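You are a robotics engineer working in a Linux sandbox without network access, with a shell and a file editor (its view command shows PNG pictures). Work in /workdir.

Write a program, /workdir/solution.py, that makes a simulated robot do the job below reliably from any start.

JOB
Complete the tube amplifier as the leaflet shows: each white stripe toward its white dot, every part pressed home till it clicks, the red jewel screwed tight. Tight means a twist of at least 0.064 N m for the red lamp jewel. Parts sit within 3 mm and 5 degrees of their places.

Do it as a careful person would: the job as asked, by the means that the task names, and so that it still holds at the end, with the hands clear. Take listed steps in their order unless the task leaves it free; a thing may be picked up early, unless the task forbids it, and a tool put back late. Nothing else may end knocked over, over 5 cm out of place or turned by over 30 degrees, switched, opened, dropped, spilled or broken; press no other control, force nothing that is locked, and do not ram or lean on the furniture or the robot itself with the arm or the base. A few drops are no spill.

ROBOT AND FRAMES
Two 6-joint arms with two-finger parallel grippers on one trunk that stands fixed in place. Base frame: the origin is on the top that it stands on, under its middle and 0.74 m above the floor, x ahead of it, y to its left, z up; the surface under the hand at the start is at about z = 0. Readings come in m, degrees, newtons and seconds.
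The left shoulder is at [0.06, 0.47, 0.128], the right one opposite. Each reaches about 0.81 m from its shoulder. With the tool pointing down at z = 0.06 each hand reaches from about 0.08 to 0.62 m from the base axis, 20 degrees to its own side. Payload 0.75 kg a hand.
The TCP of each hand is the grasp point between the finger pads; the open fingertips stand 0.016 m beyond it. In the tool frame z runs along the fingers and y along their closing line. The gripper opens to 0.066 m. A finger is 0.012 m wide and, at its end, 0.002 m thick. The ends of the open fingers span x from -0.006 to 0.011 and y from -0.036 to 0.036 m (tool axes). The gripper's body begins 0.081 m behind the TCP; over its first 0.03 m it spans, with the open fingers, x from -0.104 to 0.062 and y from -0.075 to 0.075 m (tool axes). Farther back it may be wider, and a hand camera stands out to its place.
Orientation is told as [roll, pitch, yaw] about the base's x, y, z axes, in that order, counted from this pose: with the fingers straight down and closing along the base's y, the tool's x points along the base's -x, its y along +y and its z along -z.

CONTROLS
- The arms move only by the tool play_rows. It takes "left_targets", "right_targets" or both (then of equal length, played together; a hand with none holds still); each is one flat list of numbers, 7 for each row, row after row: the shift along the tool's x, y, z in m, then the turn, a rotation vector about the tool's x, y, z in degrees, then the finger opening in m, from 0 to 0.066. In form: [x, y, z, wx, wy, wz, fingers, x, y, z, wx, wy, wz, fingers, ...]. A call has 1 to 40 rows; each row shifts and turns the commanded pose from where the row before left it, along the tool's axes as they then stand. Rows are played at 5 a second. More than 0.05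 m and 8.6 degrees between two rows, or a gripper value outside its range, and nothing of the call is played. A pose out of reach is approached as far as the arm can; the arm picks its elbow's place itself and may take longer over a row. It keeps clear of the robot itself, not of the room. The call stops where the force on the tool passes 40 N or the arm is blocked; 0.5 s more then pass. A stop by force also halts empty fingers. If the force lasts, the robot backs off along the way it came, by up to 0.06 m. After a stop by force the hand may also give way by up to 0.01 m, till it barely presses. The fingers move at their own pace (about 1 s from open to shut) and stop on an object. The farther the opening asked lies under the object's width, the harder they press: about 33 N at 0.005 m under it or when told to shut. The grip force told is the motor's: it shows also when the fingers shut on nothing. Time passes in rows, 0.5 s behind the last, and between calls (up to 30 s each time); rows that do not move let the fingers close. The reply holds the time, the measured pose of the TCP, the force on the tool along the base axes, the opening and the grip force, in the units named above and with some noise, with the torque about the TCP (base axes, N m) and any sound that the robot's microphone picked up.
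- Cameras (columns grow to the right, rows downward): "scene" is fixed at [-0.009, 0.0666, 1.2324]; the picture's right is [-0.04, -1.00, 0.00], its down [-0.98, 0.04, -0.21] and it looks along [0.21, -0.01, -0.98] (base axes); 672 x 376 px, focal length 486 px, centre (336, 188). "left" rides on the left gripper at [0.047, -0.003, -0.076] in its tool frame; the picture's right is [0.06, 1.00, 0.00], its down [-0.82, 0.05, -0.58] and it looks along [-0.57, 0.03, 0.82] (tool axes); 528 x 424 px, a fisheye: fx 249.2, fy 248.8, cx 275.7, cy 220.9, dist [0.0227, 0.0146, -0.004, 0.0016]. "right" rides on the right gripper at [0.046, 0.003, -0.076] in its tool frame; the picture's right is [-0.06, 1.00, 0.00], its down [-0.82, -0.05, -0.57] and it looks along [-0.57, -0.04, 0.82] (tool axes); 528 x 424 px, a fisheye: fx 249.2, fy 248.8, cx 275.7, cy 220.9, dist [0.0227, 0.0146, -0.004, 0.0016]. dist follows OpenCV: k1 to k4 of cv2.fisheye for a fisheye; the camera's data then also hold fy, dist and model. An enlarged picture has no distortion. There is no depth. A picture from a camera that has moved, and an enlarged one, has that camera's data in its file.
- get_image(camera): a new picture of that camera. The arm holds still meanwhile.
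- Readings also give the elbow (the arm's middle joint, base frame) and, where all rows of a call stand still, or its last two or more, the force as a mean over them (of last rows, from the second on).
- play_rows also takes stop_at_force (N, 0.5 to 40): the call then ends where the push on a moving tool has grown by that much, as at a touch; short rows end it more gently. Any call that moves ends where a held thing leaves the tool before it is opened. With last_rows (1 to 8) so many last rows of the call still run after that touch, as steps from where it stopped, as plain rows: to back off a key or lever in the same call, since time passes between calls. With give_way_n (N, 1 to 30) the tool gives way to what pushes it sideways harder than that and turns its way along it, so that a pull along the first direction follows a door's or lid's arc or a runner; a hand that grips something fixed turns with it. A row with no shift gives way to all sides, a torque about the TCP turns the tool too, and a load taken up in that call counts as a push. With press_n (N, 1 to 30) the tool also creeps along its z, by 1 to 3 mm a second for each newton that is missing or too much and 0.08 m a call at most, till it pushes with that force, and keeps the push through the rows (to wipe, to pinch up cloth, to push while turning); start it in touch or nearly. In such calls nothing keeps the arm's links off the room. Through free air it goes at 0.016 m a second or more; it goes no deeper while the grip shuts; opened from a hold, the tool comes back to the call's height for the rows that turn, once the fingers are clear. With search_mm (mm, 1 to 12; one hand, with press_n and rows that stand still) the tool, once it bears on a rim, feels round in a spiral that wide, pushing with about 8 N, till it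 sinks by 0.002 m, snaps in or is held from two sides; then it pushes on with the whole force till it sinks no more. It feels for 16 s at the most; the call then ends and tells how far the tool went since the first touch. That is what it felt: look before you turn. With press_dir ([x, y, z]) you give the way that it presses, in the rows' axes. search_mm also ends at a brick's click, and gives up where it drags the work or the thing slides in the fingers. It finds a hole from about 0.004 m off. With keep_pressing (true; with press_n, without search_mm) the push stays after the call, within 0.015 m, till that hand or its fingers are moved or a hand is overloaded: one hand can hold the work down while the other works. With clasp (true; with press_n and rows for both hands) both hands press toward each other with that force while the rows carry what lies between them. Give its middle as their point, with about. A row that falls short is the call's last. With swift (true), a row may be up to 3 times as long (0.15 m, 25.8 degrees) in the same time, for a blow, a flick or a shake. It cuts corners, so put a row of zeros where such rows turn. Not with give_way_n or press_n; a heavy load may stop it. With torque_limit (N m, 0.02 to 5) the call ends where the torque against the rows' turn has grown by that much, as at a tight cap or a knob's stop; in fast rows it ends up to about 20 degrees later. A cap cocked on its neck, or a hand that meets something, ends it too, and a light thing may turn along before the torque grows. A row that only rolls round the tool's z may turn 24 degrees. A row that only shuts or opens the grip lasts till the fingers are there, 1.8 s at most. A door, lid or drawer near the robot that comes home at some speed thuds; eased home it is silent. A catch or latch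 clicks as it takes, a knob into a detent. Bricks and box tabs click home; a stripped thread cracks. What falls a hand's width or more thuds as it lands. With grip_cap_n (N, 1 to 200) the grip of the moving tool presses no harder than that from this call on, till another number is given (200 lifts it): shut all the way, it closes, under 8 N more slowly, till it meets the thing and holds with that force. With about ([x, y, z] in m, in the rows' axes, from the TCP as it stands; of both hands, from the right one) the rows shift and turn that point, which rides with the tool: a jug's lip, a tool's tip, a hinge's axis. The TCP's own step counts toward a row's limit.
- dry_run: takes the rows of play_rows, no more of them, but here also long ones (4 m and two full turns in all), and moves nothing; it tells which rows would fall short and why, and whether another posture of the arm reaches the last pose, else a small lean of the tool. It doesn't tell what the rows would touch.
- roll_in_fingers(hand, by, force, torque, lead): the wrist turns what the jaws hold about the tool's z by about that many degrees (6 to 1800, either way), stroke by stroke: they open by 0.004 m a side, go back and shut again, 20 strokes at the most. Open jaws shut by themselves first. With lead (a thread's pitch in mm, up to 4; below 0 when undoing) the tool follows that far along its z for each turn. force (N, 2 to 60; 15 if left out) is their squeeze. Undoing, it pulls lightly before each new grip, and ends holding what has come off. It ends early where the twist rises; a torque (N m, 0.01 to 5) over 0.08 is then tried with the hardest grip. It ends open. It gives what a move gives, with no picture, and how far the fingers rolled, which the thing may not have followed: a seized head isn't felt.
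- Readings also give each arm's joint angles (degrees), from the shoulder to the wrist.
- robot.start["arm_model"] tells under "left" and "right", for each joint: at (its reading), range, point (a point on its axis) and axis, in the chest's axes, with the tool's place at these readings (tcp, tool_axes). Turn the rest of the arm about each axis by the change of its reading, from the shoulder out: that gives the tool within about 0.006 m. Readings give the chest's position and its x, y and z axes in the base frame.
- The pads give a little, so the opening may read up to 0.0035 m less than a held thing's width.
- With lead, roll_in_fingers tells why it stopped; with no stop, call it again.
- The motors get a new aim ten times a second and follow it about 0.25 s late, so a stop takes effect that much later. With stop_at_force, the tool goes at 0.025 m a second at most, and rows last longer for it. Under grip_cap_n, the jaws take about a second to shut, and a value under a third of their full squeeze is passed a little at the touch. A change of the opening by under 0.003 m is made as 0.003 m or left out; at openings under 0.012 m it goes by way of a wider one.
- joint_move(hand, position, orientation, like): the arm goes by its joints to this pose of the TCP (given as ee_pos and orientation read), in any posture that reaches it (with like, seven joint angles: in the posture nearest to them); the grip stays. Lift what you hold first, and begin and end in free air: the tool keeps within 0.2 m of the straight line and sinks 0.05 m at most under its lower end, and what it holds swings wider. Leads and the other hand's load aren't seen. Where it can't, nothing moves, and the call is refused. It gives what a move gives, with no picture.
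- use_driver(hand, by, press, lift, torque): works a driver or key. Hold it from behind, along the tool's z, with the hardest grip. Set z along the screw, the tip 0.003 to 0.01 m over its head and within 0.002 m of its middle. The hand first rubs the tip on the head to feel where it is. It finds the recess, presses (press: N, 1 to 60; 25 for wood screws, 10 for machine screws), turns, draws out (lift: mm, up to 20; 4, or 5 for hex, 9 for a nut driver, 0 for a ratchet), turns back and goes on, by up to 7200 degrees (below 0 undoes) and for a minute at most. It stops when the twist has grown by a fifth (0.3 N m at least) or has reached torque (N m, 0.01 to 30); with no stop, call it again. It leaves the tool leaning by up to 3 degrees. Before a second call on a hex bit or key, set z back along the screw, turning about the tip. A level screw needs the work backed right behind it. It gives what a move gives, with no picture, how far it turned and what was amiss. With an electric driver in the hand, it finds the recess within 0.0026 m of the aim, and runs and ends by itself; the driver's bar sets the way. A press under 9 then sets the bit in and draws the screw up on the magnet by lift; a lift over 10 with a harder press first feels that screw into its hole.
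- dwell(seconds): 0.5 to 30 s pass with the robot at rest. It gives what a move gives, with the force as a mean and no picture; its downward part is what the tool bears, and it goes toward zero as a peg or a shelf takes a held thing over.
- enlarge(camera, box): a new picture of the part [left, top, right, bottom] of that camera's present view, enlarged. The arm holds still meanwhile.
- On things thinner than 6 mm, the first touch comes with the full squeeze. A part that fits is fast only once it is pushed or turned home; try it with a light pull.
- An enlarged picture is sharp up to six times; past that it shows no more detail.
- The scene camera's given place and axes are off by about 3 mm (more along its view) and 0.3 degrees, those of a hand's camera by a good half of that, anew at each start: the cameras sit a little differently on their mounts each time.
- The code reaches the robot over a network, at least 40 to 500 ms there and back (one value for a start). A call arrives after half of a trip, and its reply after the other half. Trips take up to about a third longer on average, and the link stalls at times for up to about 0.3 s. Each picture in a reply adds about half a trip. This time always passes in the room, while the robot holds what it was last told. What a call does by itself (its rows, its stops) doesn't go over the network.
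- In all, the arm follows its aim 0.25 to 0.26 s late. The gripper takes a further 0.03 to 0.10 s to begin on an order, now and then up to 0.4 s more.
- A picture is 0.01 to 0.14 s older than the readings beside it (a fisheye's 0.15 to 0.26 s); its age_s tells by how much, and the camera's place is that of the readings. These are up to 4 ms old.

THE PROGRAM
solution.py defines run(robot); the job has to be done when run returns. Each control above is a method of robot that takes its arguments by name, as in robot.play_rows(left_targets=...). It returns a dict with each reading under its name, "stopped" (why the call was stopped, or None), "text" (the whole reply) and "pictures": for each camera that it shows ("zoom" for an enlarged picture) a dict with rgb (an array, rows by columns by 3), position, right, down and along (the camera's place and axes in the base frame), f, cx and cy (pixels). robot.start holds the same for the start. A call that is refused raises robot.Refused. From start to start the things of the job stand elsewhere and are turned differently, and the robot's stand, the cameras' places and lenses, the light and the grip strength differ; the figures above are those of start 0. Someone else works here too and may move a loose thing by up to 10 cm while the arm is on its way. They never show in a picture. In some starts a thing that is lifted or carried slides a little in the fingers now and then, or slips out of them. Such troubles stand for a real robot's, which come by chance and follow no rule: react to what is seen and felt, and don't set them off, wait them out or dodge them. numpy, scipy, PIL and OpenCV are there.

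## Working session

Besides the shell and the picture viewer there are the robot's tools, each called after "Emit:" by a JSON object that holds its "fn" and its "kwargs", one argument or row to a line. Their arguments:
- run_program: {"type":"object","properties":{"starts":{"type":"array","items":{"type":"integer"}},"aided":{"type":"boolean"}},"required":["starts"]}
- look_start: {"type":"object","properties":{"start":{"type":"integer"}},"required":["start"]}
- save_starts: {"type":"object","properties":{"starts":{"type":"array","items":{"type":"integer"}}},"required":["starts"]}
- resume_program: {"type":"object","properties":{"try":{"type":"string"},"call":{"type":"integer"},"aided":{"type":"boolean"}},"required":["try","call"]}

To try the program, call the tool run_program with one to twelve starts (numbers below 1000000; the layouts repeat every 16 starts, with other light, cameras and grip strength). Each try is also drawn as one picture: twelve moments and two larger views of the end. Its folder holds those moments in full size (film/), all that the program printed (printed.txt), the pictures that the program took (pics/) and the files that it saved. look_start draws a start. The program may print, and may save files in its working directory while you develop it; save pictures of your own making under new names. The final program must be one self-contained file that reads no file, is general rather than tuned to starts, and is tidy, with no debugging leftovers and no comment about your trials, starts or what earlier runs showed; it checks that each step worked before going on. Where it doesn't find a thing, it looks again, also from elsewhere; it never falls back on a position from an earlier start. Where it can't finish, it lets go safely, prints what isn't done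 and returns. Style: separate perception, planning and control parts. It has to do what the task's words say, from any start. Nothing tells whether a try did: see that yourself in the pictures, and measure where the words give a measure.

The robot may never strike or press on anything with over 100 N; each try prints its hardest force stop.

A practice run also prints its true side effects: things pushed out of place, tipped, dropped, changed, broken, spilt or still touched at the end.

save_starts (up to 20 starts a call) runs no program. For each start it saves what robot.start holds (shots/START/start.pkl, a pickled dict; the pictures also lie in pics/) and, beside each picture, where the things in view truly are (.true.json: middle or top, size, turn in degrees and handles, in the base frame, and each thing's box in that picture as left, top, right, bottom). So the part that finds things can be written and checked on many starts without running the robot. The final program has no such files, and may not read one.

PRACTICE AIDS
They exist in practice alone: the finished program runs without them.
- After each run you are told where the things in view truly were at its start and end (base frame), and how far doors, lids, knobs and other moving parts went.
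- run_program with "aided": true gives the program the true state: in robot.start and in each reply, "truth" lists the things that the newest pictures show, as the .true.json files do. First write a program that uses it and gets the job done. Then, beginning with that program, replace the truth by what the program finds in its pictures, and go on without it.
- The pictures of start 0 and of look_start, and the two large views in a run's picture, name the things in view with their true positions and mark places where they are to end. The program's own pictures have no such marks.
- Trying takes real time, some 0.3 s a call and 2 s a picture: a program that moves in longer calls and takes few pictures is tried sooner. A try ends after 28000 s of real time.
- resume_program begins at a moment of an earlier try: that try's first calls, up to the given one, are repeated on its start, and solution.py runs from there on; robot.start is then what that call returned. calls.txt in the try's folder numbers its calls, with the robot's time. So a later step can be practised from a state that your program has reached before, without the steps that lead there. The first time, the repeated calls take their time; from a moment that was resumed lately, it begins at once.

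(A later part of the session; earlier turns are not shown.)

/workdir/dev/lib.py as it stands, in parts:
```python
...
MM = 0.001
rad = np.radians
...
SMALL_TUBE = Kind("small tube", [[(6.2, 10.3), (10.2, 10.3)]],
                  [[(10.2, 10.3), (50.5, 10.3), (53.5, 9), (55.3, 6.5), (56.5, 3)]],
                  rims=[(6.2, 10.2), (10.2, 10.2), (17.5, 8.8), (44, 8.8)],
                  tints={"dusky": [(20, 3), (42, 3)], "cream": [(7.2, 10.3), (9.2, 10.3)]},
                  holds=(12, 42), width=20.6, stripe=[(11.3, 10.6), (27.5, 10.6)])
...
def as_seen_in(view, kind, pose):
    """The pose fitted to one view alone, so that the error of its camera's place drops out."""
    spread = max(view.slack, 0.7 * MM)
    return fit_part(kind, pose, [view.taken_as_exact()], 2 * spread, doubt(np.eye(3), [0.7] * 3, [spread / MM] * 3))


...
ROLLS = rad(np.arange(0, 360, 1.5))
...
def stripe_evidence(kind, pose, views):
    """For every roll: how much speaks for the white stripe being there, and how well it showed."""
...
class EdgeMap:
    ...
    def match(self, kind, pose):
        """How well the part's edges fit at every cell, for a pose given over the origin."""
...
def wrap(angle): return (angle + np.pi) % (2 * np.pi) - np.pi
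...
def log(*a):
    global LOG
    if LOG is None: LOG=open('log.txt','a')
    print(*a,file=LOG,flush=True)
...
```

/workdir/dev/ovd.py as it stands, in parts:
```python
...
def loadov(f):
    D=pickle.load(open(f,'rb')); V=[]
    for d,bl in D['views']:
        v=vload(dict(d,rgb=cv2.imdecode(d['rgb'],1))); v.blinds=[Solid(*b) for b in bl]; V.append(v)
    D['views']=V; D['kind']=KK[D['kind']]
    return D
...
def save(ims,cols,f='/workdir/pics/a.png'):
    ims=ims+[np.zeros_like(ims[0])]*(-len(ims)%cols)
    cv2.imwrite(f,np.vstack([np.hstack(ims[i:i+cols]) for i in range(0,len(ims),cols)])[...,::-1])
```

```bash
cd /workdir; n=$(grep -n "^!!.*red jewel" runs/025_start138/log.txt | cut -d: -f1); sed -n "$((n-22)),$((n+60))p" runs/025_start138/log.txt | cut -c1-200; cat src/s5b_search.py | sed -n 1,90p
```

```text
    #1406 t2366.2 r play1 p[-64.6 -106.6 75.5] F[1.6, 3.9, 19.4] T[-0.1, 0.07, 0.04] gap 24.7/33 heard: snap
  LEAN 4.0 [0.3 -0.3 0.4] [0.2 -0.2 0.3] [1.6, 3.9, 19.4] [-0.1, 0.07, 0.04] {'snap': 1}
    #1407 t2367.4 r play1 p[-64.7 -106.4 75.4] F[2.5, 2.7, -17.3] T[0.13, -0.03, 0.1] gap 24.7/33 
    #1408 t2369.6 r play1 p[-64.9 -106.6 75.3] F[-0.9, -0.7, -0.5] T[0.06, -0.02, -0.06] gap 35.6/0 
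    #1409 t2371.7 r play6 p[-71.5 -103.1 127.4] F[0.2, 0.2, -1.9] T[0.04, -0.04, -0.04] gap 35.6/0 
CHECK@1409 t2372 
    #1410 t2373.1 r dwel p[-71.4 -103.1 128.0] F[0.2, 0.8, -3.1] T[0.05, -0.07, -0.04] gap 35.6/0 
  measure_at_rest@1412 pointer knob r=0.754 score [0.66 0.61] moved [0.0 0.1 0.0] turn [-0.2 0.3 -0.3] at [-65.7 -105.2 56.8] axis [0.1 -0.0] roll -0.0 known 2 stripes ['0:1.16', '-1:0.75'] cpu 0.3
FILL@1412 t2373 16 red jewel attempt 1
TAKE@1412 t2373 
    #1413 t2375.9 r join p[-71.6 -102.1 128.4] F[-0.6, -1.6, -1.2] T[0.01, -0.02, 0.02] gap 35.6/0 
    #1414 t2380.3 r play16 p[162.9 -108.1 80.3] F[-5.5, -4.6, -0.1] T[0.03, -0.03, -0.05] gap 35.6/0 
    #1415 t2381.7 r dwel p[163.1 -108.0 79.9] F[-6.5, -4.9, -1.2] T[0.02, -0.03, -0.06] gap 35.6/0 
  confirm@1416 red jewel r=True score [0.54] moved [-0.3 -0.4 0.0] turn [0.0 -0.0 0.0] at [161.7 -109.4 0.0] axis [0.0 0.0] roll 179.9 known 0 stripes [] cpu 0.2
CLOSE_ON@1416 t2382 right tilt 0 at [164.3 -107.9 19.0] q[36. 52. 48.  2. 82.  6.]
    #1417 t2384.0 r play3 p[165.0 -107.2 56.0] F[1.2, 1.0, 1.5] T[-0.01, 0.07, -0.01] gap 35.6/0 
    #1418 t2385.1 r play1 p[163.9 -108.4 54.6] F[-5.7, -3.8, -0.2] T[-0.01, -0.03, -0.06] gap 35.6/0 
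    #1419 t2387.0 r play5 p[165.0 -107.2 24.0] F[1.1, 0.1, 1.5] T[0.0, 0.01, 0.01] gap 35.6/0 
    #1420 t2388.1 r play1 p[165.6 -106.8 22.7] F[3.2, 2.5, -0.4] T[0.01, -0.05, -0.05] gap 35.6/0 
    #1421 t2389.2 r play1 p[165.6 -106.9 22.8] F[1.7, 2.5, 0.5] T[0.0, -0.06, -0.07] gap 35.6/0 
    #1422 t2390.3 r play1 p[165.8 -106.8 22.7] F[4.7, 3.3, 0.5] T[-0.06, 0.02, -0.06] gap 35.6/0 
    #1423 t2392.2 r play5 p[163.4 -108.5 75.1] F[-0.5, 0.3, -2.5] T[0.01, -0.01, 0.07] gap 35.6/0 
!! close_on@1423 Lost: the fingers did not get round the red jewel
FILL@1423 t2392 16 red jewel attempt 2
SURVEY@1423 t2392 (array([[ 0.0217, -0.2494],
       [ 0.3   ,  0.0306]]),)
    #1424 t2401.1 l play40 p[-48.2 489.2 325.3] F[0.5, -0.1, -2.3] T[0.01, -0.07, -0.04] gap 66.0/0 
    #1425 t2405.7 r play16 p[-46.1 -449.4 326.2] F[3.1, -0.4, 2.3] T[0.03, -0.01, 0.08] gap 35.6/0 
    #1426 t2412.5 l play29 p[-111.8 -0.4 262.2] F[-1.0, 4.5, -2.4] T[0.07, 0.02, 0.05] gap 66.0/0 
    #1427 t2413.9 l dwel p[-111.5 -1.3 262.4] F[-1.1, 5.1, -2.6] T[0.0, -0.02, 0.05] gap 66.0/0 
    #1430 t2417.0 l play5 p[55.6 98.3 261.8] F[-5.0, 4.7, -2.7] T[-0.02, -0.01, 0.04] gap 66.0/0 
    #1431 t2418.4 l dwel p[55.4 98.0 262.0] F[-4.2, 3.5, -2.0] T[-0.02, -0.03, -0.01] gap 66.0/0 
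    #1434 t2421.6 l play5 p[171.9 251.9 264.5] F[5.2, -3.0, 1.3] T[-0.02, -0.04, 0.06] gap 66.0/0 
    #1435 t2422.9 l dwel p[171.9 252.3 264.3] F[6.0, -3.1, 3.6] T[0.06, 0.03, 0.01] gap 66.0/0 
    #1438 t2429.8 l play24 p[-47.3 486.2 323.5] F[1.7, 0.1, 2.1] T[-0.02, -0.08, -0.03] gap 66.0/0 
    #1439 t2432.6 r play9 p[-87.5 -155.5 272.2] F[-2.9, -2.9, -2.3] T[-0.04, -0.04, -0.05] gap 35.6/0 
    #1440 t2433.9 r dwel p[-86.6 -154.4 272.0] F[-2.4, -3.3, -2.6] T[0.05, 0.01, -0.04] gap 35.6/0 
    #1443 t2437.2 r play6 p[53.9 -359.3 275.2] F[3.3, 1.3, 1.4] T[0.0, 0.02, -0.09] gap 35.6/0 
    #1444 t2438.6 r dwel p[53.7 -359.4 275.2] F[3.5, 0.4, 0.7] T[0.05, -0.04, -0.05] gap 35.6/0 
    #1447 t2441.3 r play3 p[137.5 -278.8 274.2] F[-5.6, -2.3, -2.8] T[0.0, -0.05, 0.03] gap 35.6/0 
    #1448 t2442.7 r dwel p[138.1 -278.4 274.9] F[-5.1, -2.1, -3.6] T[0.01, -0.02, 0.05] gap 35.6/0 
    #1451 t2446.1 r play5 p[6.4 -96.3 275.0] F[0.8, 1.6, 0.4] T[-0.02, 0.01, 0.03] gap 35.6/0 
    #1452 t2447.4 r dwel p[7.1 -95.5 275.5] F[3.5, 3.4, 2.2] T[-0.05, 0.03, -0.03] gap 35.6/0 
    #1455 t2450.5 r play5 p[-178.6 -3.2 274.4] F[0.4, 0.5, -0.6] T[-0.09, -0.04, -0.06] gap 35.6/0 
    #1456 t2451.9 r dwel p[-178.6 -3.1 274.5] F[0.2, 1.3, -0.8] T[-0.06, 0.06, -0.01] gap 35.6/0 
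    #1459 t2458.2 r play20 p[-105.5 43.0 264.1] F[0.0, 0.8, 2.0] T[-0.06, -0.02, -0.08] gap 35.6/0 
    #1460 t2459.6 r dwel p[-105.0 42.7 263.2] F[-0.4, 0.8, 1.2] T[-0.05, 0.03, -0.07] gap 35.6/0 
    #1463 t2462.7 r play5 p[57.9 -57.7 262.3] F[5.1, 4.8, 2.4] T[-0.04, 0.0, 0.02] gap 35.6/0 
    #1464 t2464.1 r dwel p[57.6 -57.7 262.2] F[3.3, 3.7, 0.9] T[-0.02, -0.03, 0.03] gap 35.6/0 
    #1467 t2467.2 r play5 p[177.7 -207.9 262.9] F[-3.5, -1.5, -2.8] T[-0.01, -0.05, -0.02] gap 35.6/0 
    #1468 t2468.6 r dwel p[177.8 -207.8 263.1] F[-3.3, -0.8, -1.7] T[-0.01, 0.03, -0.01] gap 35.6/0 
    #1471 t2475.6 r play24 p[-47.8 -450.8 327.5] F[2.4, 0.8, 1.6] T[0.02, -0.05, 0.05] gap 35.6/0 
LISTED cpu 44 views 22 jewer 0.59 [162.0 -108.9 10.6]
TAKE@1471 t2476 
    #1472 t2509.8 r play17 p[165.0 -110.3 81.7] F[1.3, 0.1, 1.4] T[-0.03, 0.02, 0.07] gap 35.6/0 
    #1473 t2511.3 r dwel p[164.9 -110.1 80.9] F[-0.2, -0.5, 2.1] T[-0.03, 0.04, 0.07] gap 35.6/0 
  confirm@1474 red jewel r=True score [0.52] moved [-0.5 -0.4 0.0] turn [0.0 -0.0 0.0] at [161.5 -109.3 0.0] axis [-0.0 -0.0] roll 179.9 known 0 stripes [] cpu 0.2
CLOSE_ON@1474 t2511 right tilt 0 at [164.5 -109.8 19.0] q[36. 51. 48.  2. 82. 46.]
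    #1475 t2513.6 r play3 p[164.7 -108.9 56.0] F[0.6, 0.7, 0.8] T[0.02, 0.05, 0.09] gap 35.6/0 
    #1476 t2514.7 r play1 p[163.0 -111.3 51.6] F[-6.1, -4.2, 0.0] T[0.0, 0.04, -0.01] gap 35.6/0 
    #1477 t2515.8 r play1 p[164.1 -109.0 51.5] F[7.9, 5.7, -0.2] T[-0.06, 0.02, 0.02] gap 35.6/0 
    #1478 t2517.6 r play4 p[165.0 -109.8 24.7] F[0.5, 0.5, 0.8] T[-0.01, 0.06, 0.0] gap 35.6/0 
    #1479 t2518.7 r play1 p[164.9 -109.6 21.4] F[0.0, 0.1, 2.0] T[-0.05, 0.01, 0.02] gap 35.6/0 
    #1480 t2520.2 r play1 p[164.5 -109.9 20.7] F[-1.4, -0.7, 2.8] T[0.01, -0.1, 0.07] gap 19.5/33 
LIFT@1480 t2520 
    #1481 t2521.3 r play1 p[163.4 -111.1 30.2] F[0.3, 0.8, -1.6] T[0.04, -0.01, 0.05] gap 19.5/33 
    #1482 t2522.6 r play2 p[163.5 -110.9 40.6] F[0.6, 0.2, -2.2] T[0.04, -0.03, 0.01] gap 19.5/33 
    #1483 t2524.3 r play4 p[162.7 -110.3 75.0] F[-4.2, -3.3, -1.4] T[0.0, -0.04, 0.06] gap 19.5/32 
REGRASP_FOR@1483 t2524 
LINE_UP@1483 t2524 
    #1484 t2528.5 r play15 p[-68.7 -156.1 105.5] F[3.0, 3.9, -0.2] T[0.04, 0.04, 0.06] gap 19.5/33 
    #1485 t2529.7 r play1 p[-68.6 -155.8 104.5] F[1.7, 3.0, 0.9] T[-0.05, 0.01, 0.01] gap 19.5/33 
    #1486 t2530.8 r play1 p[-69.2 -157.3 102.0] F[0.0, 0.6, 0.4] T[0.03, -0.06, -0.03] gap 19.5/33 
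    #1487 t2539.9 l play40 p[-81.5 25.2 190.1] F[0.8, -0.1, 0.7] T[-0.06, -0.02, 0.05] gap 66.0/0 
    #1488 t2541.6 l play4 p[-172.7 -12.8 151.4] F[0.5, -0.4, 1.4] T[0.0, 0.01, 0.09] gap 66.0/0 
    #1489 t2543.0 r dwel p[-69.4 -158.7 100.3] F[-0.8, 0.0, 1.0] T[0.0, -0.03, -0.02] gap 19.5/33 
    #1491 t2545.0 l dwel p[-173.0 -12.9 150.0] F[0.4, 0.7, 0.3] T[-0.02, 0.02, 0.06] gap 66.0/0 
  measure_held@1492 red jewel r=ok score [0.43 0.46] moved [0.1 0.1 -0.0] turn [-0.2 -0.5 0.0] grip [3.1 0.5 9.8] axis [0.3 -0.1] known 0 stripes [] cpu 0.2
FEEL_IN@1492 t2545 tilt 0.3 q[ 52.   6. 108.   2.  68.  70.]
    #1493 t2546.8 r play1 p[-69.3 -157.1 101.5] F[0.6, 1.6, -1.2] T[-0.06, 0.02, -0.08] gap 19.5/33 
    #1494 t2547.9 r play1 p[-68.6 -158.3 94.0] F[0.0, 0.5, 1.6] T[-0.04, 0.05, 0.01] gap 19.5/33 
    #1495 t2549.0 r play1 p[-69.7 -159.0 101.7] F[1.1, 0.0, -1.9] T[0.03, -0.02, 0.07] gap 19.5/33 
    #1496 t2550.1 r play1 p[-69.8 -157.9 94.1] F[0.6, -0.3, 0.7] T[-0.06, -0.02, -0.04] gap 19.5/33 
# ======================================================================================
# Perception: finding the loose parts
# ======================================================================================

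CELL, LAYER, SHEET_HEIGHT = 2 * MM, 4 * MM, 0.02
TABLE_AREA = np.array([[-0.345, -0.68], [0.3, 0.68]])
LEVELS = [(0.0, TABLE_AREA), (BOARD_TOP, BOARD_AREA + [[-0.02], [0.02]]), (DECK, DECK_AREA)]
FOUND_SCORE, SURE_SCORE, CLEAR_STRIPE = 0.33, 0.52, 0.3


@dataclass(eq=False)
class Part:
    """A part with its pose. It comes free when raised by `lift`. Its x axis points to the stripe or,
    till that is seen, to the likeliest side for it; `unseen` rates each side."""
    kind: Kind
    pose: np.ndarray
    score: float = 1.0
    lift: float = 0.02
    stripe_seen: bool = False
    unseen: np.ndarray = field(default_factory=lambda: np.ones(len(ROLLS)))

    @property
    def middle(self):
        return transform(self.pose, self.kind.middle)

    @property
    def roll_known(self):
        """Whether the stripe was seen, or so much else that little room is left for it."""
        return bool(self.stripe_seen or np.mean(self.unseen > 0.4 * self.unseen.max()) < 0.3)

    def axis(self):
        return transform(self.pose, np.linspace(0.1, 0.9, 9)[:, None] * UP * self.kind.height)

    def solids(self):
        return [solid.moved(self.pose) for solid in self.kind.solids]

    def roll_to(self, pose):
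        """Roll the part's frame about its axis till its x points as near as can be like the pose's."""
        x, y, _ = axes(pose)[:, 0] @ axes(self.pose)
        self.pose = self.pose @ frame(rot_z(np.arctan2(y, x)))
        self.unseen = np.roll(self.unseen, -round(np.arctan2(y, x) / ROLLS[1]))

    def note_stripe(self, views):
        """Look for the stripe in the views, and note which sides they show."""
        if self.kind.stripe is None or not views:
            return
        rolls, clarities, seens = map(np.array, zip(*(find_stripe(self.kind, self.pose, view) for view in views)))
        clear, seen = clarities > CLEAR_STRIPE, seens.max(0)
        self.unseen = self.unseen * (1 - 0.8 * np.clip(2 * seen - 0.6, 0, 1))
        self.stripe_seen = clear.any() or (self.stripe_seen and seen[0] < 0.6)
        if clear.any():
            squareness = seens[np.arange(len(views)), np.round(rolls / ROLLS[1]).astype(int) % len(ROLLS)]
            self.roll_to(self.pose @ frame(rot_z(rolls[np.argmax(clear * clarities * squareness)])))
        elif not self.stripe_seen:
            likeliest = np.argmax(ndimage.gaussian_filter1d(self.unseen, len(ROLLS) / 16, mode="wrap"))
            self.roll_to(self.pose @ frame(rot_z(ROLLS[likeliest])))

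    def count_in(self, parts):
        """How many of the parts are of this one's kind and at its place."""
        return sum(other.kind is self.kind and length(other.middle - self.middle) < 0.012 for other in parts)

    def can_rest(self):
        """Whether the part could be at rest so: not sunk into the table, and not on a round head."""
        lowest = min(solid.low[2] for solid in self.solids())
        on_head = pointing(self.pose)[2] < -0.8 and self.kind not in (CAPACITOR, SHIELD, KNOB)
        return lowest > ground_height(self.middle) - BOARD_TOP - 2 * MM and not on_head

    def runs_into(self, solids):
        """Whether much of the part's axis lies in the solids."""
        axis = self.axis()
        return bool(solids) and np.mean(np.min([solid.distance(axis) for solid in solids], 0) < 2 * MM) > 0.4


def cell_places(low, shape, height):
    return grid(np.arange(shape[0]), np.arange(shape[1]), [0]).reshape(*shape, 3) * CELL + [*low, height]


def edges_laid_flat(view):
    """A view's edges on a level sheet: the eye, the sheet's first corner and the sheet."""
    corners = view.on_level(grid((0, view.size[0]), (0, view.size[1])), SHEET_HEIGHT)[:, :2]
    corners = np.clip(corners, view.eye[:2] - 1.3 * view.eye[2], view.eye[:2] + 1.3 * view.eye[2])
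    places = cell_places(corners.min(0), (np.ptp(corners, axis=0) / CELL).astype(int) + 2, SHEET_HEIGHT)
    pixels = view.project(places)
    pixel_size = length(view.on_level(view.size / 2, SHEET_HEIGHT) - view.eye) / view.focal[0]
    soft = cv2.GaussianBlur(view.edges.astype(np.float32) - 128, (0, 0), 1.1 * MM / pixel_size)
    edge = sample(soft, pixels) @ [1, 1j] / 127
    along = np.sqrt(edge)
    (xu, xv), (yu, yv) = (np.moveaxis(np.gradient(pixels, axis=k), -1, 0) for k in (0, 1))
    flat = (yv * along.real - yu * along.imag) + 1j * (xu * along.imag - xv * along.real)
    flat = flat ** 2 * np.abs(edge) / (np.abs(flat) ** 2 + 1e-12)
```

```bash
cd /workdir; cat dev/ovd.py | head -40; python3 - <<'E'
from PIL import Image
fs=[f'runs/025_start132/ov/{n}.jpg' for n in ('0893','0898','0915','0957','0963','0967')]
ims=[Image.open(f) for f in fs]
s=Image.new('RGB',(1200,900))
for k,i in enumerate(ims): s.paste(i,(600*(k%2),300*(k//2)))
s.save('pics/a.png')
E
sed -n '/^LINE_UP@883/,/^!! line_up@915/p' runs/025_start132/log.txt | grep "^    #" | cut -c1-100
```

```text
from data import *
def loadov(f):
    D=pickle.load(open(f,'rb')); V=[]
    for d,bl in D['views']:
        v=vload(dict(d,rgb=cv2.imdecode(d['rgb'],1))); v.blinds=[Solid(*b) for b in bl]; V.append(v)
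    D['views']=V; D['kind']=KK[D['kind']]
    return D
def strength_overlay(v,k,pose,n=450,text=''):
    c=transform(pose,k.middle); half=max(k.height*0.62,2*k.radius*0.9)
    A=axes_from(c-v.eye,v.pose[:3,0]); im=centred(v,c,half,n)
    im=(255*(im/255.)**0.6).astype(np.uint8)
    pr=edge_profiles(k,pose,[v],np.linspace(-0.6,0.6,9)*MM)
    if pr is not None:
        l=(pr[0]-v.eye)@A; uv=(l[:,:2]/l[:,2:]*length(c-v.eye)+half)/2/half*n-.5
        for u,s in zip(uv,pr[2].max(1)):
            col=(0,255,0) if s>.5 else (255,255,0) if s>.2 else (255,0,0)
            cv2.circle(im,(int(u[0]*16),int(u[1]*16)),12,col,-1,cv2.LINE_AA,4)
    cv2.putText(im,text,(8,n-6),0,0.5,(0,255,255),1,cv2.LINE_AA)
    return im
def save(ims,cols,f='/workdir/pics/a.png'):
    ims=ims+[np.zeros_like(ims[0])]*(-len(ims)%cols)
    cv2.imwrite(f,np.vstack([np.hstack(ims[i:i+cols]) for i in range(0,len(ims),cols)])[...,::-1])
    #884 t1160.9 l play40 p[-90.6 102.0 137.2] F[-1.8, 2.5, -0.7] T[-0.02, 0.0, -0.09] gap 19.1/33 
    #885 t1163.9 l play12 p[-66.9 94.5 119.4] F[-0.1, -0.1, 2.1] T[0.04, 0.03, -0.02] gap 19.1/33 
    #886 t1164.7 l play1 p[-68.5 96.1 120.4] F[1.9, -2.2, -0.4] T[-0.07, -0.01, 0.0] gap 19.1/33 
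    #887 t1166.2 r play1 p[-99.8 -129.2 197.1] F[0.4, -0.2, -1.8] T[0.04, 0.0, -0.02] gap 66.0/0 
    #888 t1174.8 r play40 p[-64.5 -97.7 206.2] F[1.7, 4.9, -0.5] T[0.04, 0.02, -0.1] gap 66.0/0 
    #889 t1177.1 r play8 p[-167.6 -58.9 177.5] F[0.0, 5.1, -1.6] T[0.04, 0.01, -0.06] gap 66.0/0 
    #890 t1178.2 l dwel p[-70.1 96.9 120.7] F[1.3, -1.6, -0.2] T[-0.01, 0.04, -0.02] gap 19.1/33 
    #892 t1179.5 r dwel p[-168.4 -59.2 177.5] F[0.6, 3.9, -1.7] T[0.04, 0.05, -0.1] gap 66.0/0 
    #894 t1188.0 l play37 p[-70.1 95.8 118.3] F[0.2, -0.3, 2.3] T[0.08, 0.01, 0.02] gap 19.1/33 
    #895 t1188.8 l play1 p[-70.8 95.8 120.0] F[-0.6, 1.0, -1.5] T[-0.05, -0.07, -0.02] gap 19.1/33 
    #896 t1190.0 l dwel p[-70.7 95.6 120.4] F[-0.3, 0.7, -1.4] T[-0.03, -0.03, 0.01] gap 19.1/33 
    #899 t1192.7 l play2 p[-68.8 96.8 120.6] F[3.7, -1.3, 0.1] T[0.03, 0.06, 0.1] gap 19.1/33 
    #900 t1193.5 l play1 p[-71.1 96.8 119.6] F[-1.4, 2.9, -0.7] T[-0.04, -0.11, 0.04] gap 19.1/33 
    #901 t1194.6 l dwel p[-71.1 96.5 119.7] F[-2.4, 2.3, -1.4] T[-0.04, -0.06, 0.05] gap 19.1/33 
    #904 t1196.0 l play1 p[-71.1 96.1 120.0] F[-2.9, 2.9, -1.0] T[0.04, -0.01, 0.03] gap 19.1/32 
    #905 t1197.2 l dwel p[-70.9 96.0 120.1] F[-2.6, 2.2, -1.0] T[0.07, 0.01, 0.05] gap 19.1/34 
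```

View /workdir/pics/a.png

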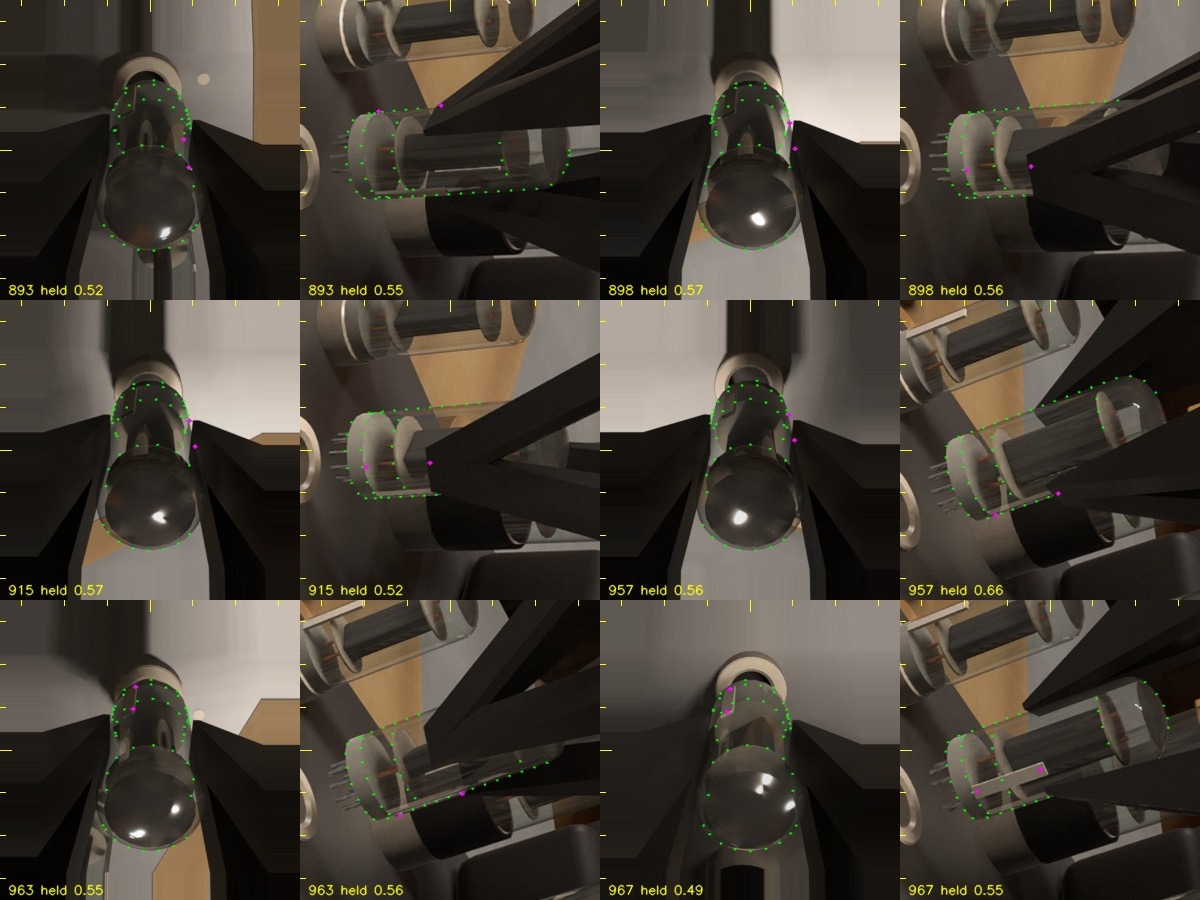

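```bash
cd /workdir; cat dev/t39.py; ls dev/*.py; ls data | head -50 | tr '\n' ' '
```

```text
from ovd import *
S=pickle.load(open('/workdir/data/stripes.pkl','rb'))
near=np.abs(wrap(ROLLS))<rad(7); far=np.abs(wrap(ROLLS))>rad(14)
R={}
for j,(f,i,k,pose) in enumerate(S):
    D=loadov(f); v=D['views'][i]; K=KK[k]
    ev,seen=stripe_evidence(K,pose,[v]); r=R.setdefault(k,dict(P=[],N=[],E=[],miss=[]))
    if seen[0]>.6: r['P'].append((round(ev[near].max(),2),j))
    r['N'].append((round(ev[far].max(),2),j))
    if D['name']=='measure_at_rest':
        roll,c,_=find_stripe(K,pose,v.taken_as_exact())
        if c>.3: x=axes(pose)@level_directions(roll); r['E'].append(np.degrees(wrap(np.arctan2(x[1],x[0])-np.pi)))
for k,r in R.items(): print(k,len(r['P']),sorted(r['P'])[:8],'\n   neg',sorted(r['N'])[::-1][:6],'\n   err',np.round(np.percentile(r['E'],[0,10,50,90,100]),1),len(r['E']))
for n in (792,798,804,823,831,890,894,900,904,909,913,917,921,927,931):
    D=loadov(f'/workdir/runs/024_start124/ov/{n:04d}.pkl'); r,c,_=find_stripe(D['kind'],D['after'],D['views'][1]); x=inverse(D['tool'])[:3,:3]@axes(D['after'])@level_directions(r); print(n,round(c,2),np.degrees(np.arctan2(x[1],x[0])).round(1))
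dev/ba.py
dev/ba2.py
dev/ba3.py
dev/base.py
dev/build.py
dev/cal.py
dev/cal2.py
dev/cal3.py
dev/chassis.py
dev/data.py
dev/devtools.py
dev/e1.py
dev/e2.py
dev/e20.py
dev/e21.py
dev/e3.py
dev/e4.py
dev/e5.py
dev/e6.py
dev/e7.py
dev/ed.py
dev/fake.py
dev/h1.py
dev/h2.py
dev/h3.py
dev/h4.py
dev/h5.py
dev/lib.py
dev/lint.py
dev/m1.py
dev/ovd.py
dev/sag.py
dev/t1.py
dev/t10.py
dev/t11.py
dev/t12.py
dev/t13.py
dev/t14.py
dev/t15.py
dev/t16.py
dev/t17.py
dev/t18.py
dev/t19.py
dev/t2.py
dev/t20.py
dev/t21.py
dev/t22.py
dev/t23.py
dev/t3.py
dev/t30.py
dev/t31.py
dev/t32.py
dev/t33.py
dev/t34.py
dev/t35.py
dev/t36.py
dev/t37.py
dev/t38.py
dev/t39.py
dev/t4.py
dev/t40.py
dev/t41.py
dev/t42.py
dev/t43.py
dev/t5.py
dev/t6.py
dev/t7.py
dev/t8.py
dev/t9.py
dev/util.py
dev/vis.py
cand0.pkl cand8.pkl close4.pkl found0.pkl found1.pkl found10.pkl found11.pkl found12.pkl found13.pkl found14.pkl found15.pkl found2.pkl found3.pkl found4.pkl found5.pkl found6.pkl found7.pkl found8.pkl found9.pkl obst0.pkl obst1.pkl obst10.pkl obst11.pkl obst12.pkl obst13.pkl obst14.pkl obst15.pkl obst2.pkl obst3.pkl obst4.pkl obst5.pkl obst6.pkl obst7.pkl obst8.pkl obst9.pkl poses8.pkl scene0.pkl scene1.pkl scene10.pkl scene11.pkl scene12.pkl scene13.pkl scene14.pkl scene15.pkl scene2.pkl scene3.pkl scene4.pkl scene5.pkl scene6.pkl scene7.pkl 
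```

```bash
cd /workdir; cat > dev/t44.py <<'E'
from ovd import *
import re
K=SMALL_TUBE
V=[]
S=pickle.load(open('/workdir/data/stripes.pkl','rb'))
for f,i,k,pose in S:
    if k==K.name: V.append((f,i,pose,loadov(f)['views'][i],'old'))
for d in sorted(glob.glob('/workdir/runs/025_*')):
    for l in open(d+'/log.txt'):
        m=re.match(r'  (confirm|measure_held|measure_at_rest)@(\d+) small tube .*known (\d)',l)
        if m:
            f=d+'/ov/%04d.pkl'%int(m[2]); D=loadov(f)
            for i,v in enumerate(D['views']): V.append((f,i,as_seen_in(v,K,D['after']),v,'known' if m[3]=='2' else 'unk'))
print(len(V))
near=np.abs(wrap(ROLLS))<rad(7); far=np.abs(wrap(ROLLS))>rad(14)
for top in (27.5,25.5,24,22):
    K.stripe=np.array([(11.3,10.6),(top,10.6)])*MM
    P=[];N=[];U=[];sn=[]
    for j,(f,i,pose,v,t) in enumerate(V):
        ev,seen=stripe_evidence(K,pose,[v]); sn.append(seen.mean())
        if t=='unk': U.append((round(ev.max(),2),f[-22:],i)); continue
        if seen[0]>.6: P.append((round(ev[near].max(),2),j))
        N.append((round(ev[far].max(),2),j))
    print(top,'seen %.3f'%np.mean(sn),len(P),sorted(P)[:8],'\n   neg',sorted(N)[::-1][:6],'\n   unk',sorted(U)[::-1][:5])
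E
cd dev; python3 t44.py 2>&1 | sed 's/np.float64//g'
```

```text
641
27.5 seen 0.134 147 [((0.35), 638), ((0.36), 23), ((0.39), 325), ((0.43), 337), ((0.45), 289), ((0.46), 542), ((0.49), 468), ((0.51), 333)] 
   neg [((0.18), 229), ((0.16), 575), ((0.16), 414), ((0.16), 149), ((0.15), 445), ((0.15), 351)] 
   unk [((0.19), '5_start136/ov/0784.pkl', 0), ((0.19), '5_start132/ov/0807.pkl', 0), ((0.15), '5_start138/ov/0717.pkl', 0), ((0.15), '5_start136/ov/0716.pkl', 0), ((0.15), '5_start130/ov/0853.pkl', 1)]
25.5 seen 0.149 147 [((0.35), 638), ((0.39), 23), ((0.41), 337), ((0.42), 325), ((0.46), 289), ((0.48), 468), ((0.5), 542), ((0.69), 199)] 
   neg [((0.22), 127), ((0.17), 414), ((0.17), 271), ((0.17), 91), ((0.16), 353), ((0.16), 229)] 
   unk [((0.24), '5_start136/ov/0784.pkl', 0), ((0.22), '5_start132/ov/0807.pkl', 0), ((0.17), '5_start136/ov/0716.pkl', 0), ((0.16), '5_start129/ov/0815.pkl', 0), ((0.15), '5_start140/ov/0788.pkl', 1)]
24 seen 0.150 147 [((0.36), 638), ((0.41), 325), ((0.42), 23), ((0.43), 289), ((0.43), 337), ((0.45), 468), ((0.58), 542), ((0.76), 608)] 
   neg [((0.17), 127), ((0.17), 35), ((0.17), 29), ((0.16), 269), ((0.16), 229), ((0.16), 225)] 
   unk [((0.22), '5_start136/ov/0784.pkl', 0), ((0.22), '5_start132/ov/0807.pkl', 0), ((0.18), '5_start140/ov/0788.pkl', 1), ((0.15), '5_start138/ov/0862.pkl', 0), ((0.15), '5_start130/ov/0853.pkl', 1)]
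22 seen 0.150 147 [((0.39), 325), ((0.39), 638), ((0.43), 23), ((0.46), 337), ((0.54), 289), ((0.55), 468), ((0.56), 542), ((0.79), 327)] 
   neg [((0.2), 229), ((0.17), 127), ((0.16), 515), ((0.16), 269), ((0.16), 183), ((0.16), 93)] 
   unk [((0.26), '5_start132/ov/0883.pkl', 1), ((0.26), '5_start132/ov/0807.pkl', 0), ((0.25), '5_start140/ov/0788.pkl', 1), ((0.18), '5_start136/ov/0784.pkl', 0), ((0.18), '5_start129/ov/0877.pkl', 0)]
```

```bash
cd /workdir; n=$(grep -n "^!!" runs/025_start131/log.txt | cut -d: -f1); sed -n "$((n-16)),$((n+110))p" runs/025_start131/log.txt | cut -c1-200 | awk 'NR<24 || !/^    #/'; grep -n "slid\|slip" runs/025_*/log.txt | cut -c1-250 | head
```

```text
  confirm@476 black power tube r=True score [0.69] moved [-0.5 0.1 0.0] turn [-0.0 0.0 -0.1] at [99.2 401.3 24.7] axis [-56.8 -7.2] roll 97.2 known 2 stripes ['88:0.06'] cpu 0.3
CLOSE_ON@476 t611 left tilt 105 at [53.9 395.1 30.7] q[20. 23. 99.  6. 76. 26.]
    #477 t613.3 l play3 p[63.3 391.8 65.1] F[1.6, -0.1, 1.0] T[0.08, 0.04, 0.04] gap 45.3/0 
    #478 t614.3 l play1 p[62.2 393.2 65.9] F[-5.0, 0.9, -0.5] T[-0.04, -0.03, 0.06] gap 45.3/0 
    #479 t615.2 l play1 p[64.3 393.6 64.9] F[2.6, -1.5, 0.8] T[0.07, 0.05, -0.03] gap 45.3/0 
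    #480 t616.9 l play5 p[54.4 396.1 35.4] F[-0.3, 0.2, 1.1] T[0.02, 0.01, 0.06] gap 45.3/0 
    #481 t617.9 l play1 p[53.8 395.8 32.1] F[-0.2, -0.8, 1.7] T[0.02, 0.0, -0.01] gap 45.3/0 
    #482 t619.5 l play1 p[53.7 396.1 31.4] F[0.1, -1.0, 4.1] T[0.01, -0.03, 0.04] gap 27.4/33 
LIFT@482 t620 
    #483 t620.6 l play1 p[52.7 396.8 41.2] F[0.1, 0.6, -3.1] T[-0.05, -0.03, -0.05] gap 27.4/33 
    #484 t621.7 l play2 p[51.3 397.3 52.9] F[0.5, 0.5, -2.2] T[-0.04, -0.06, -0.06] gap 27.4/33 
    #485 t623.3 l play4 p[66.9 393.8 89.2] F[-4.5, 1.4, -1.0] T[0.0, -0.08, -0.05] gap 27.4/33 
REGRASP_FOR@485 t623 
HAND_OVER@485 t623 cost 2.6
    #486 t630.5 r play31 p[-44.7 -399.0 323.0] F[1.3, -0.5, -2.7] T[-0.03, -0.03, 0.05] gap 66.0/0 
    #487 t632.8 l play14 p[6.7 258.9 97.5] F[-1.5, 0.8, -0.4] T[-0.07, -0.02, 0.01] gap 0.0/26 stopped in row 6 (left hand): the held thing left the tool; the commanded pose is now the measured one
!! hand_over@487 Lost: the black power tube slipped out of the fingers
FILL@487 t633 3 black power tube 2 attempt 2
SURVEY@487 t633 (array([[-0.133,  0.118],
       [ 0.147,  0.398]]),)
    #488 t633.7 l join p[6.0 259.8 97.2] F[-2.0, 1.3, -0.2] T[-0.06, -0.03, -0.04] gap 0.0/25 
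    #489 t636.3 l play9 p[-50.7 545.2 323.5] F[-0.9, -0.5, -2.9] T[-0.02, -0.06, 0.05] gap 0.0/25 
    #490 t637.4 l play2 p[-68.8 539.6 278.0] F[2.7, 0.3, 1.6] T[0.05, 0.02, 0.06] gap 0.0/25 
LISTED cpu 16 views 26 tubeb 0.66 [-33.7 350.5 24.7]; tubeb 0.62 [51.0 273.7 24.7]
TAKE@545 t705 
  confirm@549 black power tube r=True score [0.67] moved [-0.3 -0.2 0.0] turn [-0.0 0.0 -0.5] at [12.5 351.1 24.7] axis [-57.3 -1.1] roll 91.1 known 2 stripes ['88:0.02'] cpu 0.3
CLOSE_ON@549 t728 left tilt 90 at [-43.5 350.3 31.7] q[ 35.   3. 126.   4.  51.  35.]
LIFT@555 t736 
REGRASP_FOR@558 t740 
HAND_OVER@558 t740 cost 3.1
  measure_held@565 black power tube r=ok score [0.68 0.75] moved [-0.1 1.2 -1.7] turn [1.7 0.5 -0.0] grip [-10.3 0.1 6.5] axis [57.3 0.2] known 2 stripes ['81:0.15', '-4:0.20'] cpu 0.3
CLOSE_ON@565 t758 right tilt 8 at [-179.4 62.4 109.2] q[ 58.  14. 119.  94.  49. 136.]
  measure_held@575 black power tube r=ok score [0.73 0.67] moved [-0.7 -0.1 0.1] turn [-0.1 -0.1 -0.2] grip [4.3 -0.3 31.1] axis [-7.8 -0.2] known 2 stripes ['-4:0.29', '83:0.09'] cpu 0.3
LINE_UP@575 t770 
  measure_held@584 black power tube r=ok score [0.75 0.65] moved [0.2 0.1 0.1] turn [0.1 -0.0 -3.3] grip [4.2 0.1 31.3] axis [-7.7 -0.3] known 2 stripes ['-0:0.80', '-0:1.20'] cpu 0.3
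FEEL_IN@584 t787 tilt 7.7 q[61. 41. 40. -5. 95. 60.]
  POISE tries 8 [0.2 0.6 2.8]
  SINK from [0.2 0.6 20.2] to [0.3 0.3 0.1] tcp [0.4 0.4 0.1] calls 2 [3.8, 7.1, 6.5] {}
PRESS@602 t807 
  LEAN 4.0 [0.2 0.2 0.1] [-0.0 -0.1 0.5] [2.6, 5.0, 8.6] [-0.02, 0.01, 0.0] {}
  LEAN 4.0 [0.1 0.2 -0.0] [0.1 -0.1 0.6] [3.4, 6.4, 13.0] [-0.03, 0.01, 0.02] {}
  LEAN 4.0 [0.1 0.1 -0.1] [0.1 -0.1 0.6] [1.3, 3.3, 12.8] [0.19, -0.09, 0.04] {}
  LEAN 4.0 [-0.2 0.0 -0.2] [0.2 -0.1 0.6] [5.6, 7.2, 18.0] [0.1, -0.11, -0.02] {}
runs/025_start131/log.txt:417:!! hand_over@487 Lost: the black power tube slipped out of the fingers
```

```bash
cd /workdir; cat runs/025_*/log.txt runs/024_*/log.txt | grep -E "^    #" | grep -v "out of reach" | python3 -c "
import sys,re,numpy as np
P=np.array([[float(x) for x in re.search(r'p\[([^]]*)\]',l)[1].split()] for l in sys.stdin if not re.match(r'    #(1|2|3|4) ',l)])
for k in range(3): print(np.sort(P[:,k])[[0,1,2,3,4,5,6,10,20,-20,-10,-6,-5,-4,-3,-2,-1]])
"; grep -c "out of reach" runs/02[0-4]*/log.txt | grep -v ":0"; grep -h "out of reach" runs/024*/log.txt | sed -E 's/ F\[.*gap [0-9./]*//' | cut -c1-220 | head
```

```text
[-700.5 -699.  -565.8 -565.8 -359.5 -359.1 -353.  -346.  -338.3  219.9
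  225.6  226.7  227.8  228.5  230.   230.6  231.1]
[-772.8 -772.6 -772.  -771.7 -753.8 -753.8 -752.  -750.5 -719.2  656.7
  690.9  705.4  705.5  716.3  716.5  735.5  735.8]
[ 15.6  15.7  15.8  15.9  16.   16.   16.1  16.2  16.7 329.2 330.2 333.9
 341.2 496.1 555.1 640.9 641.1]
```

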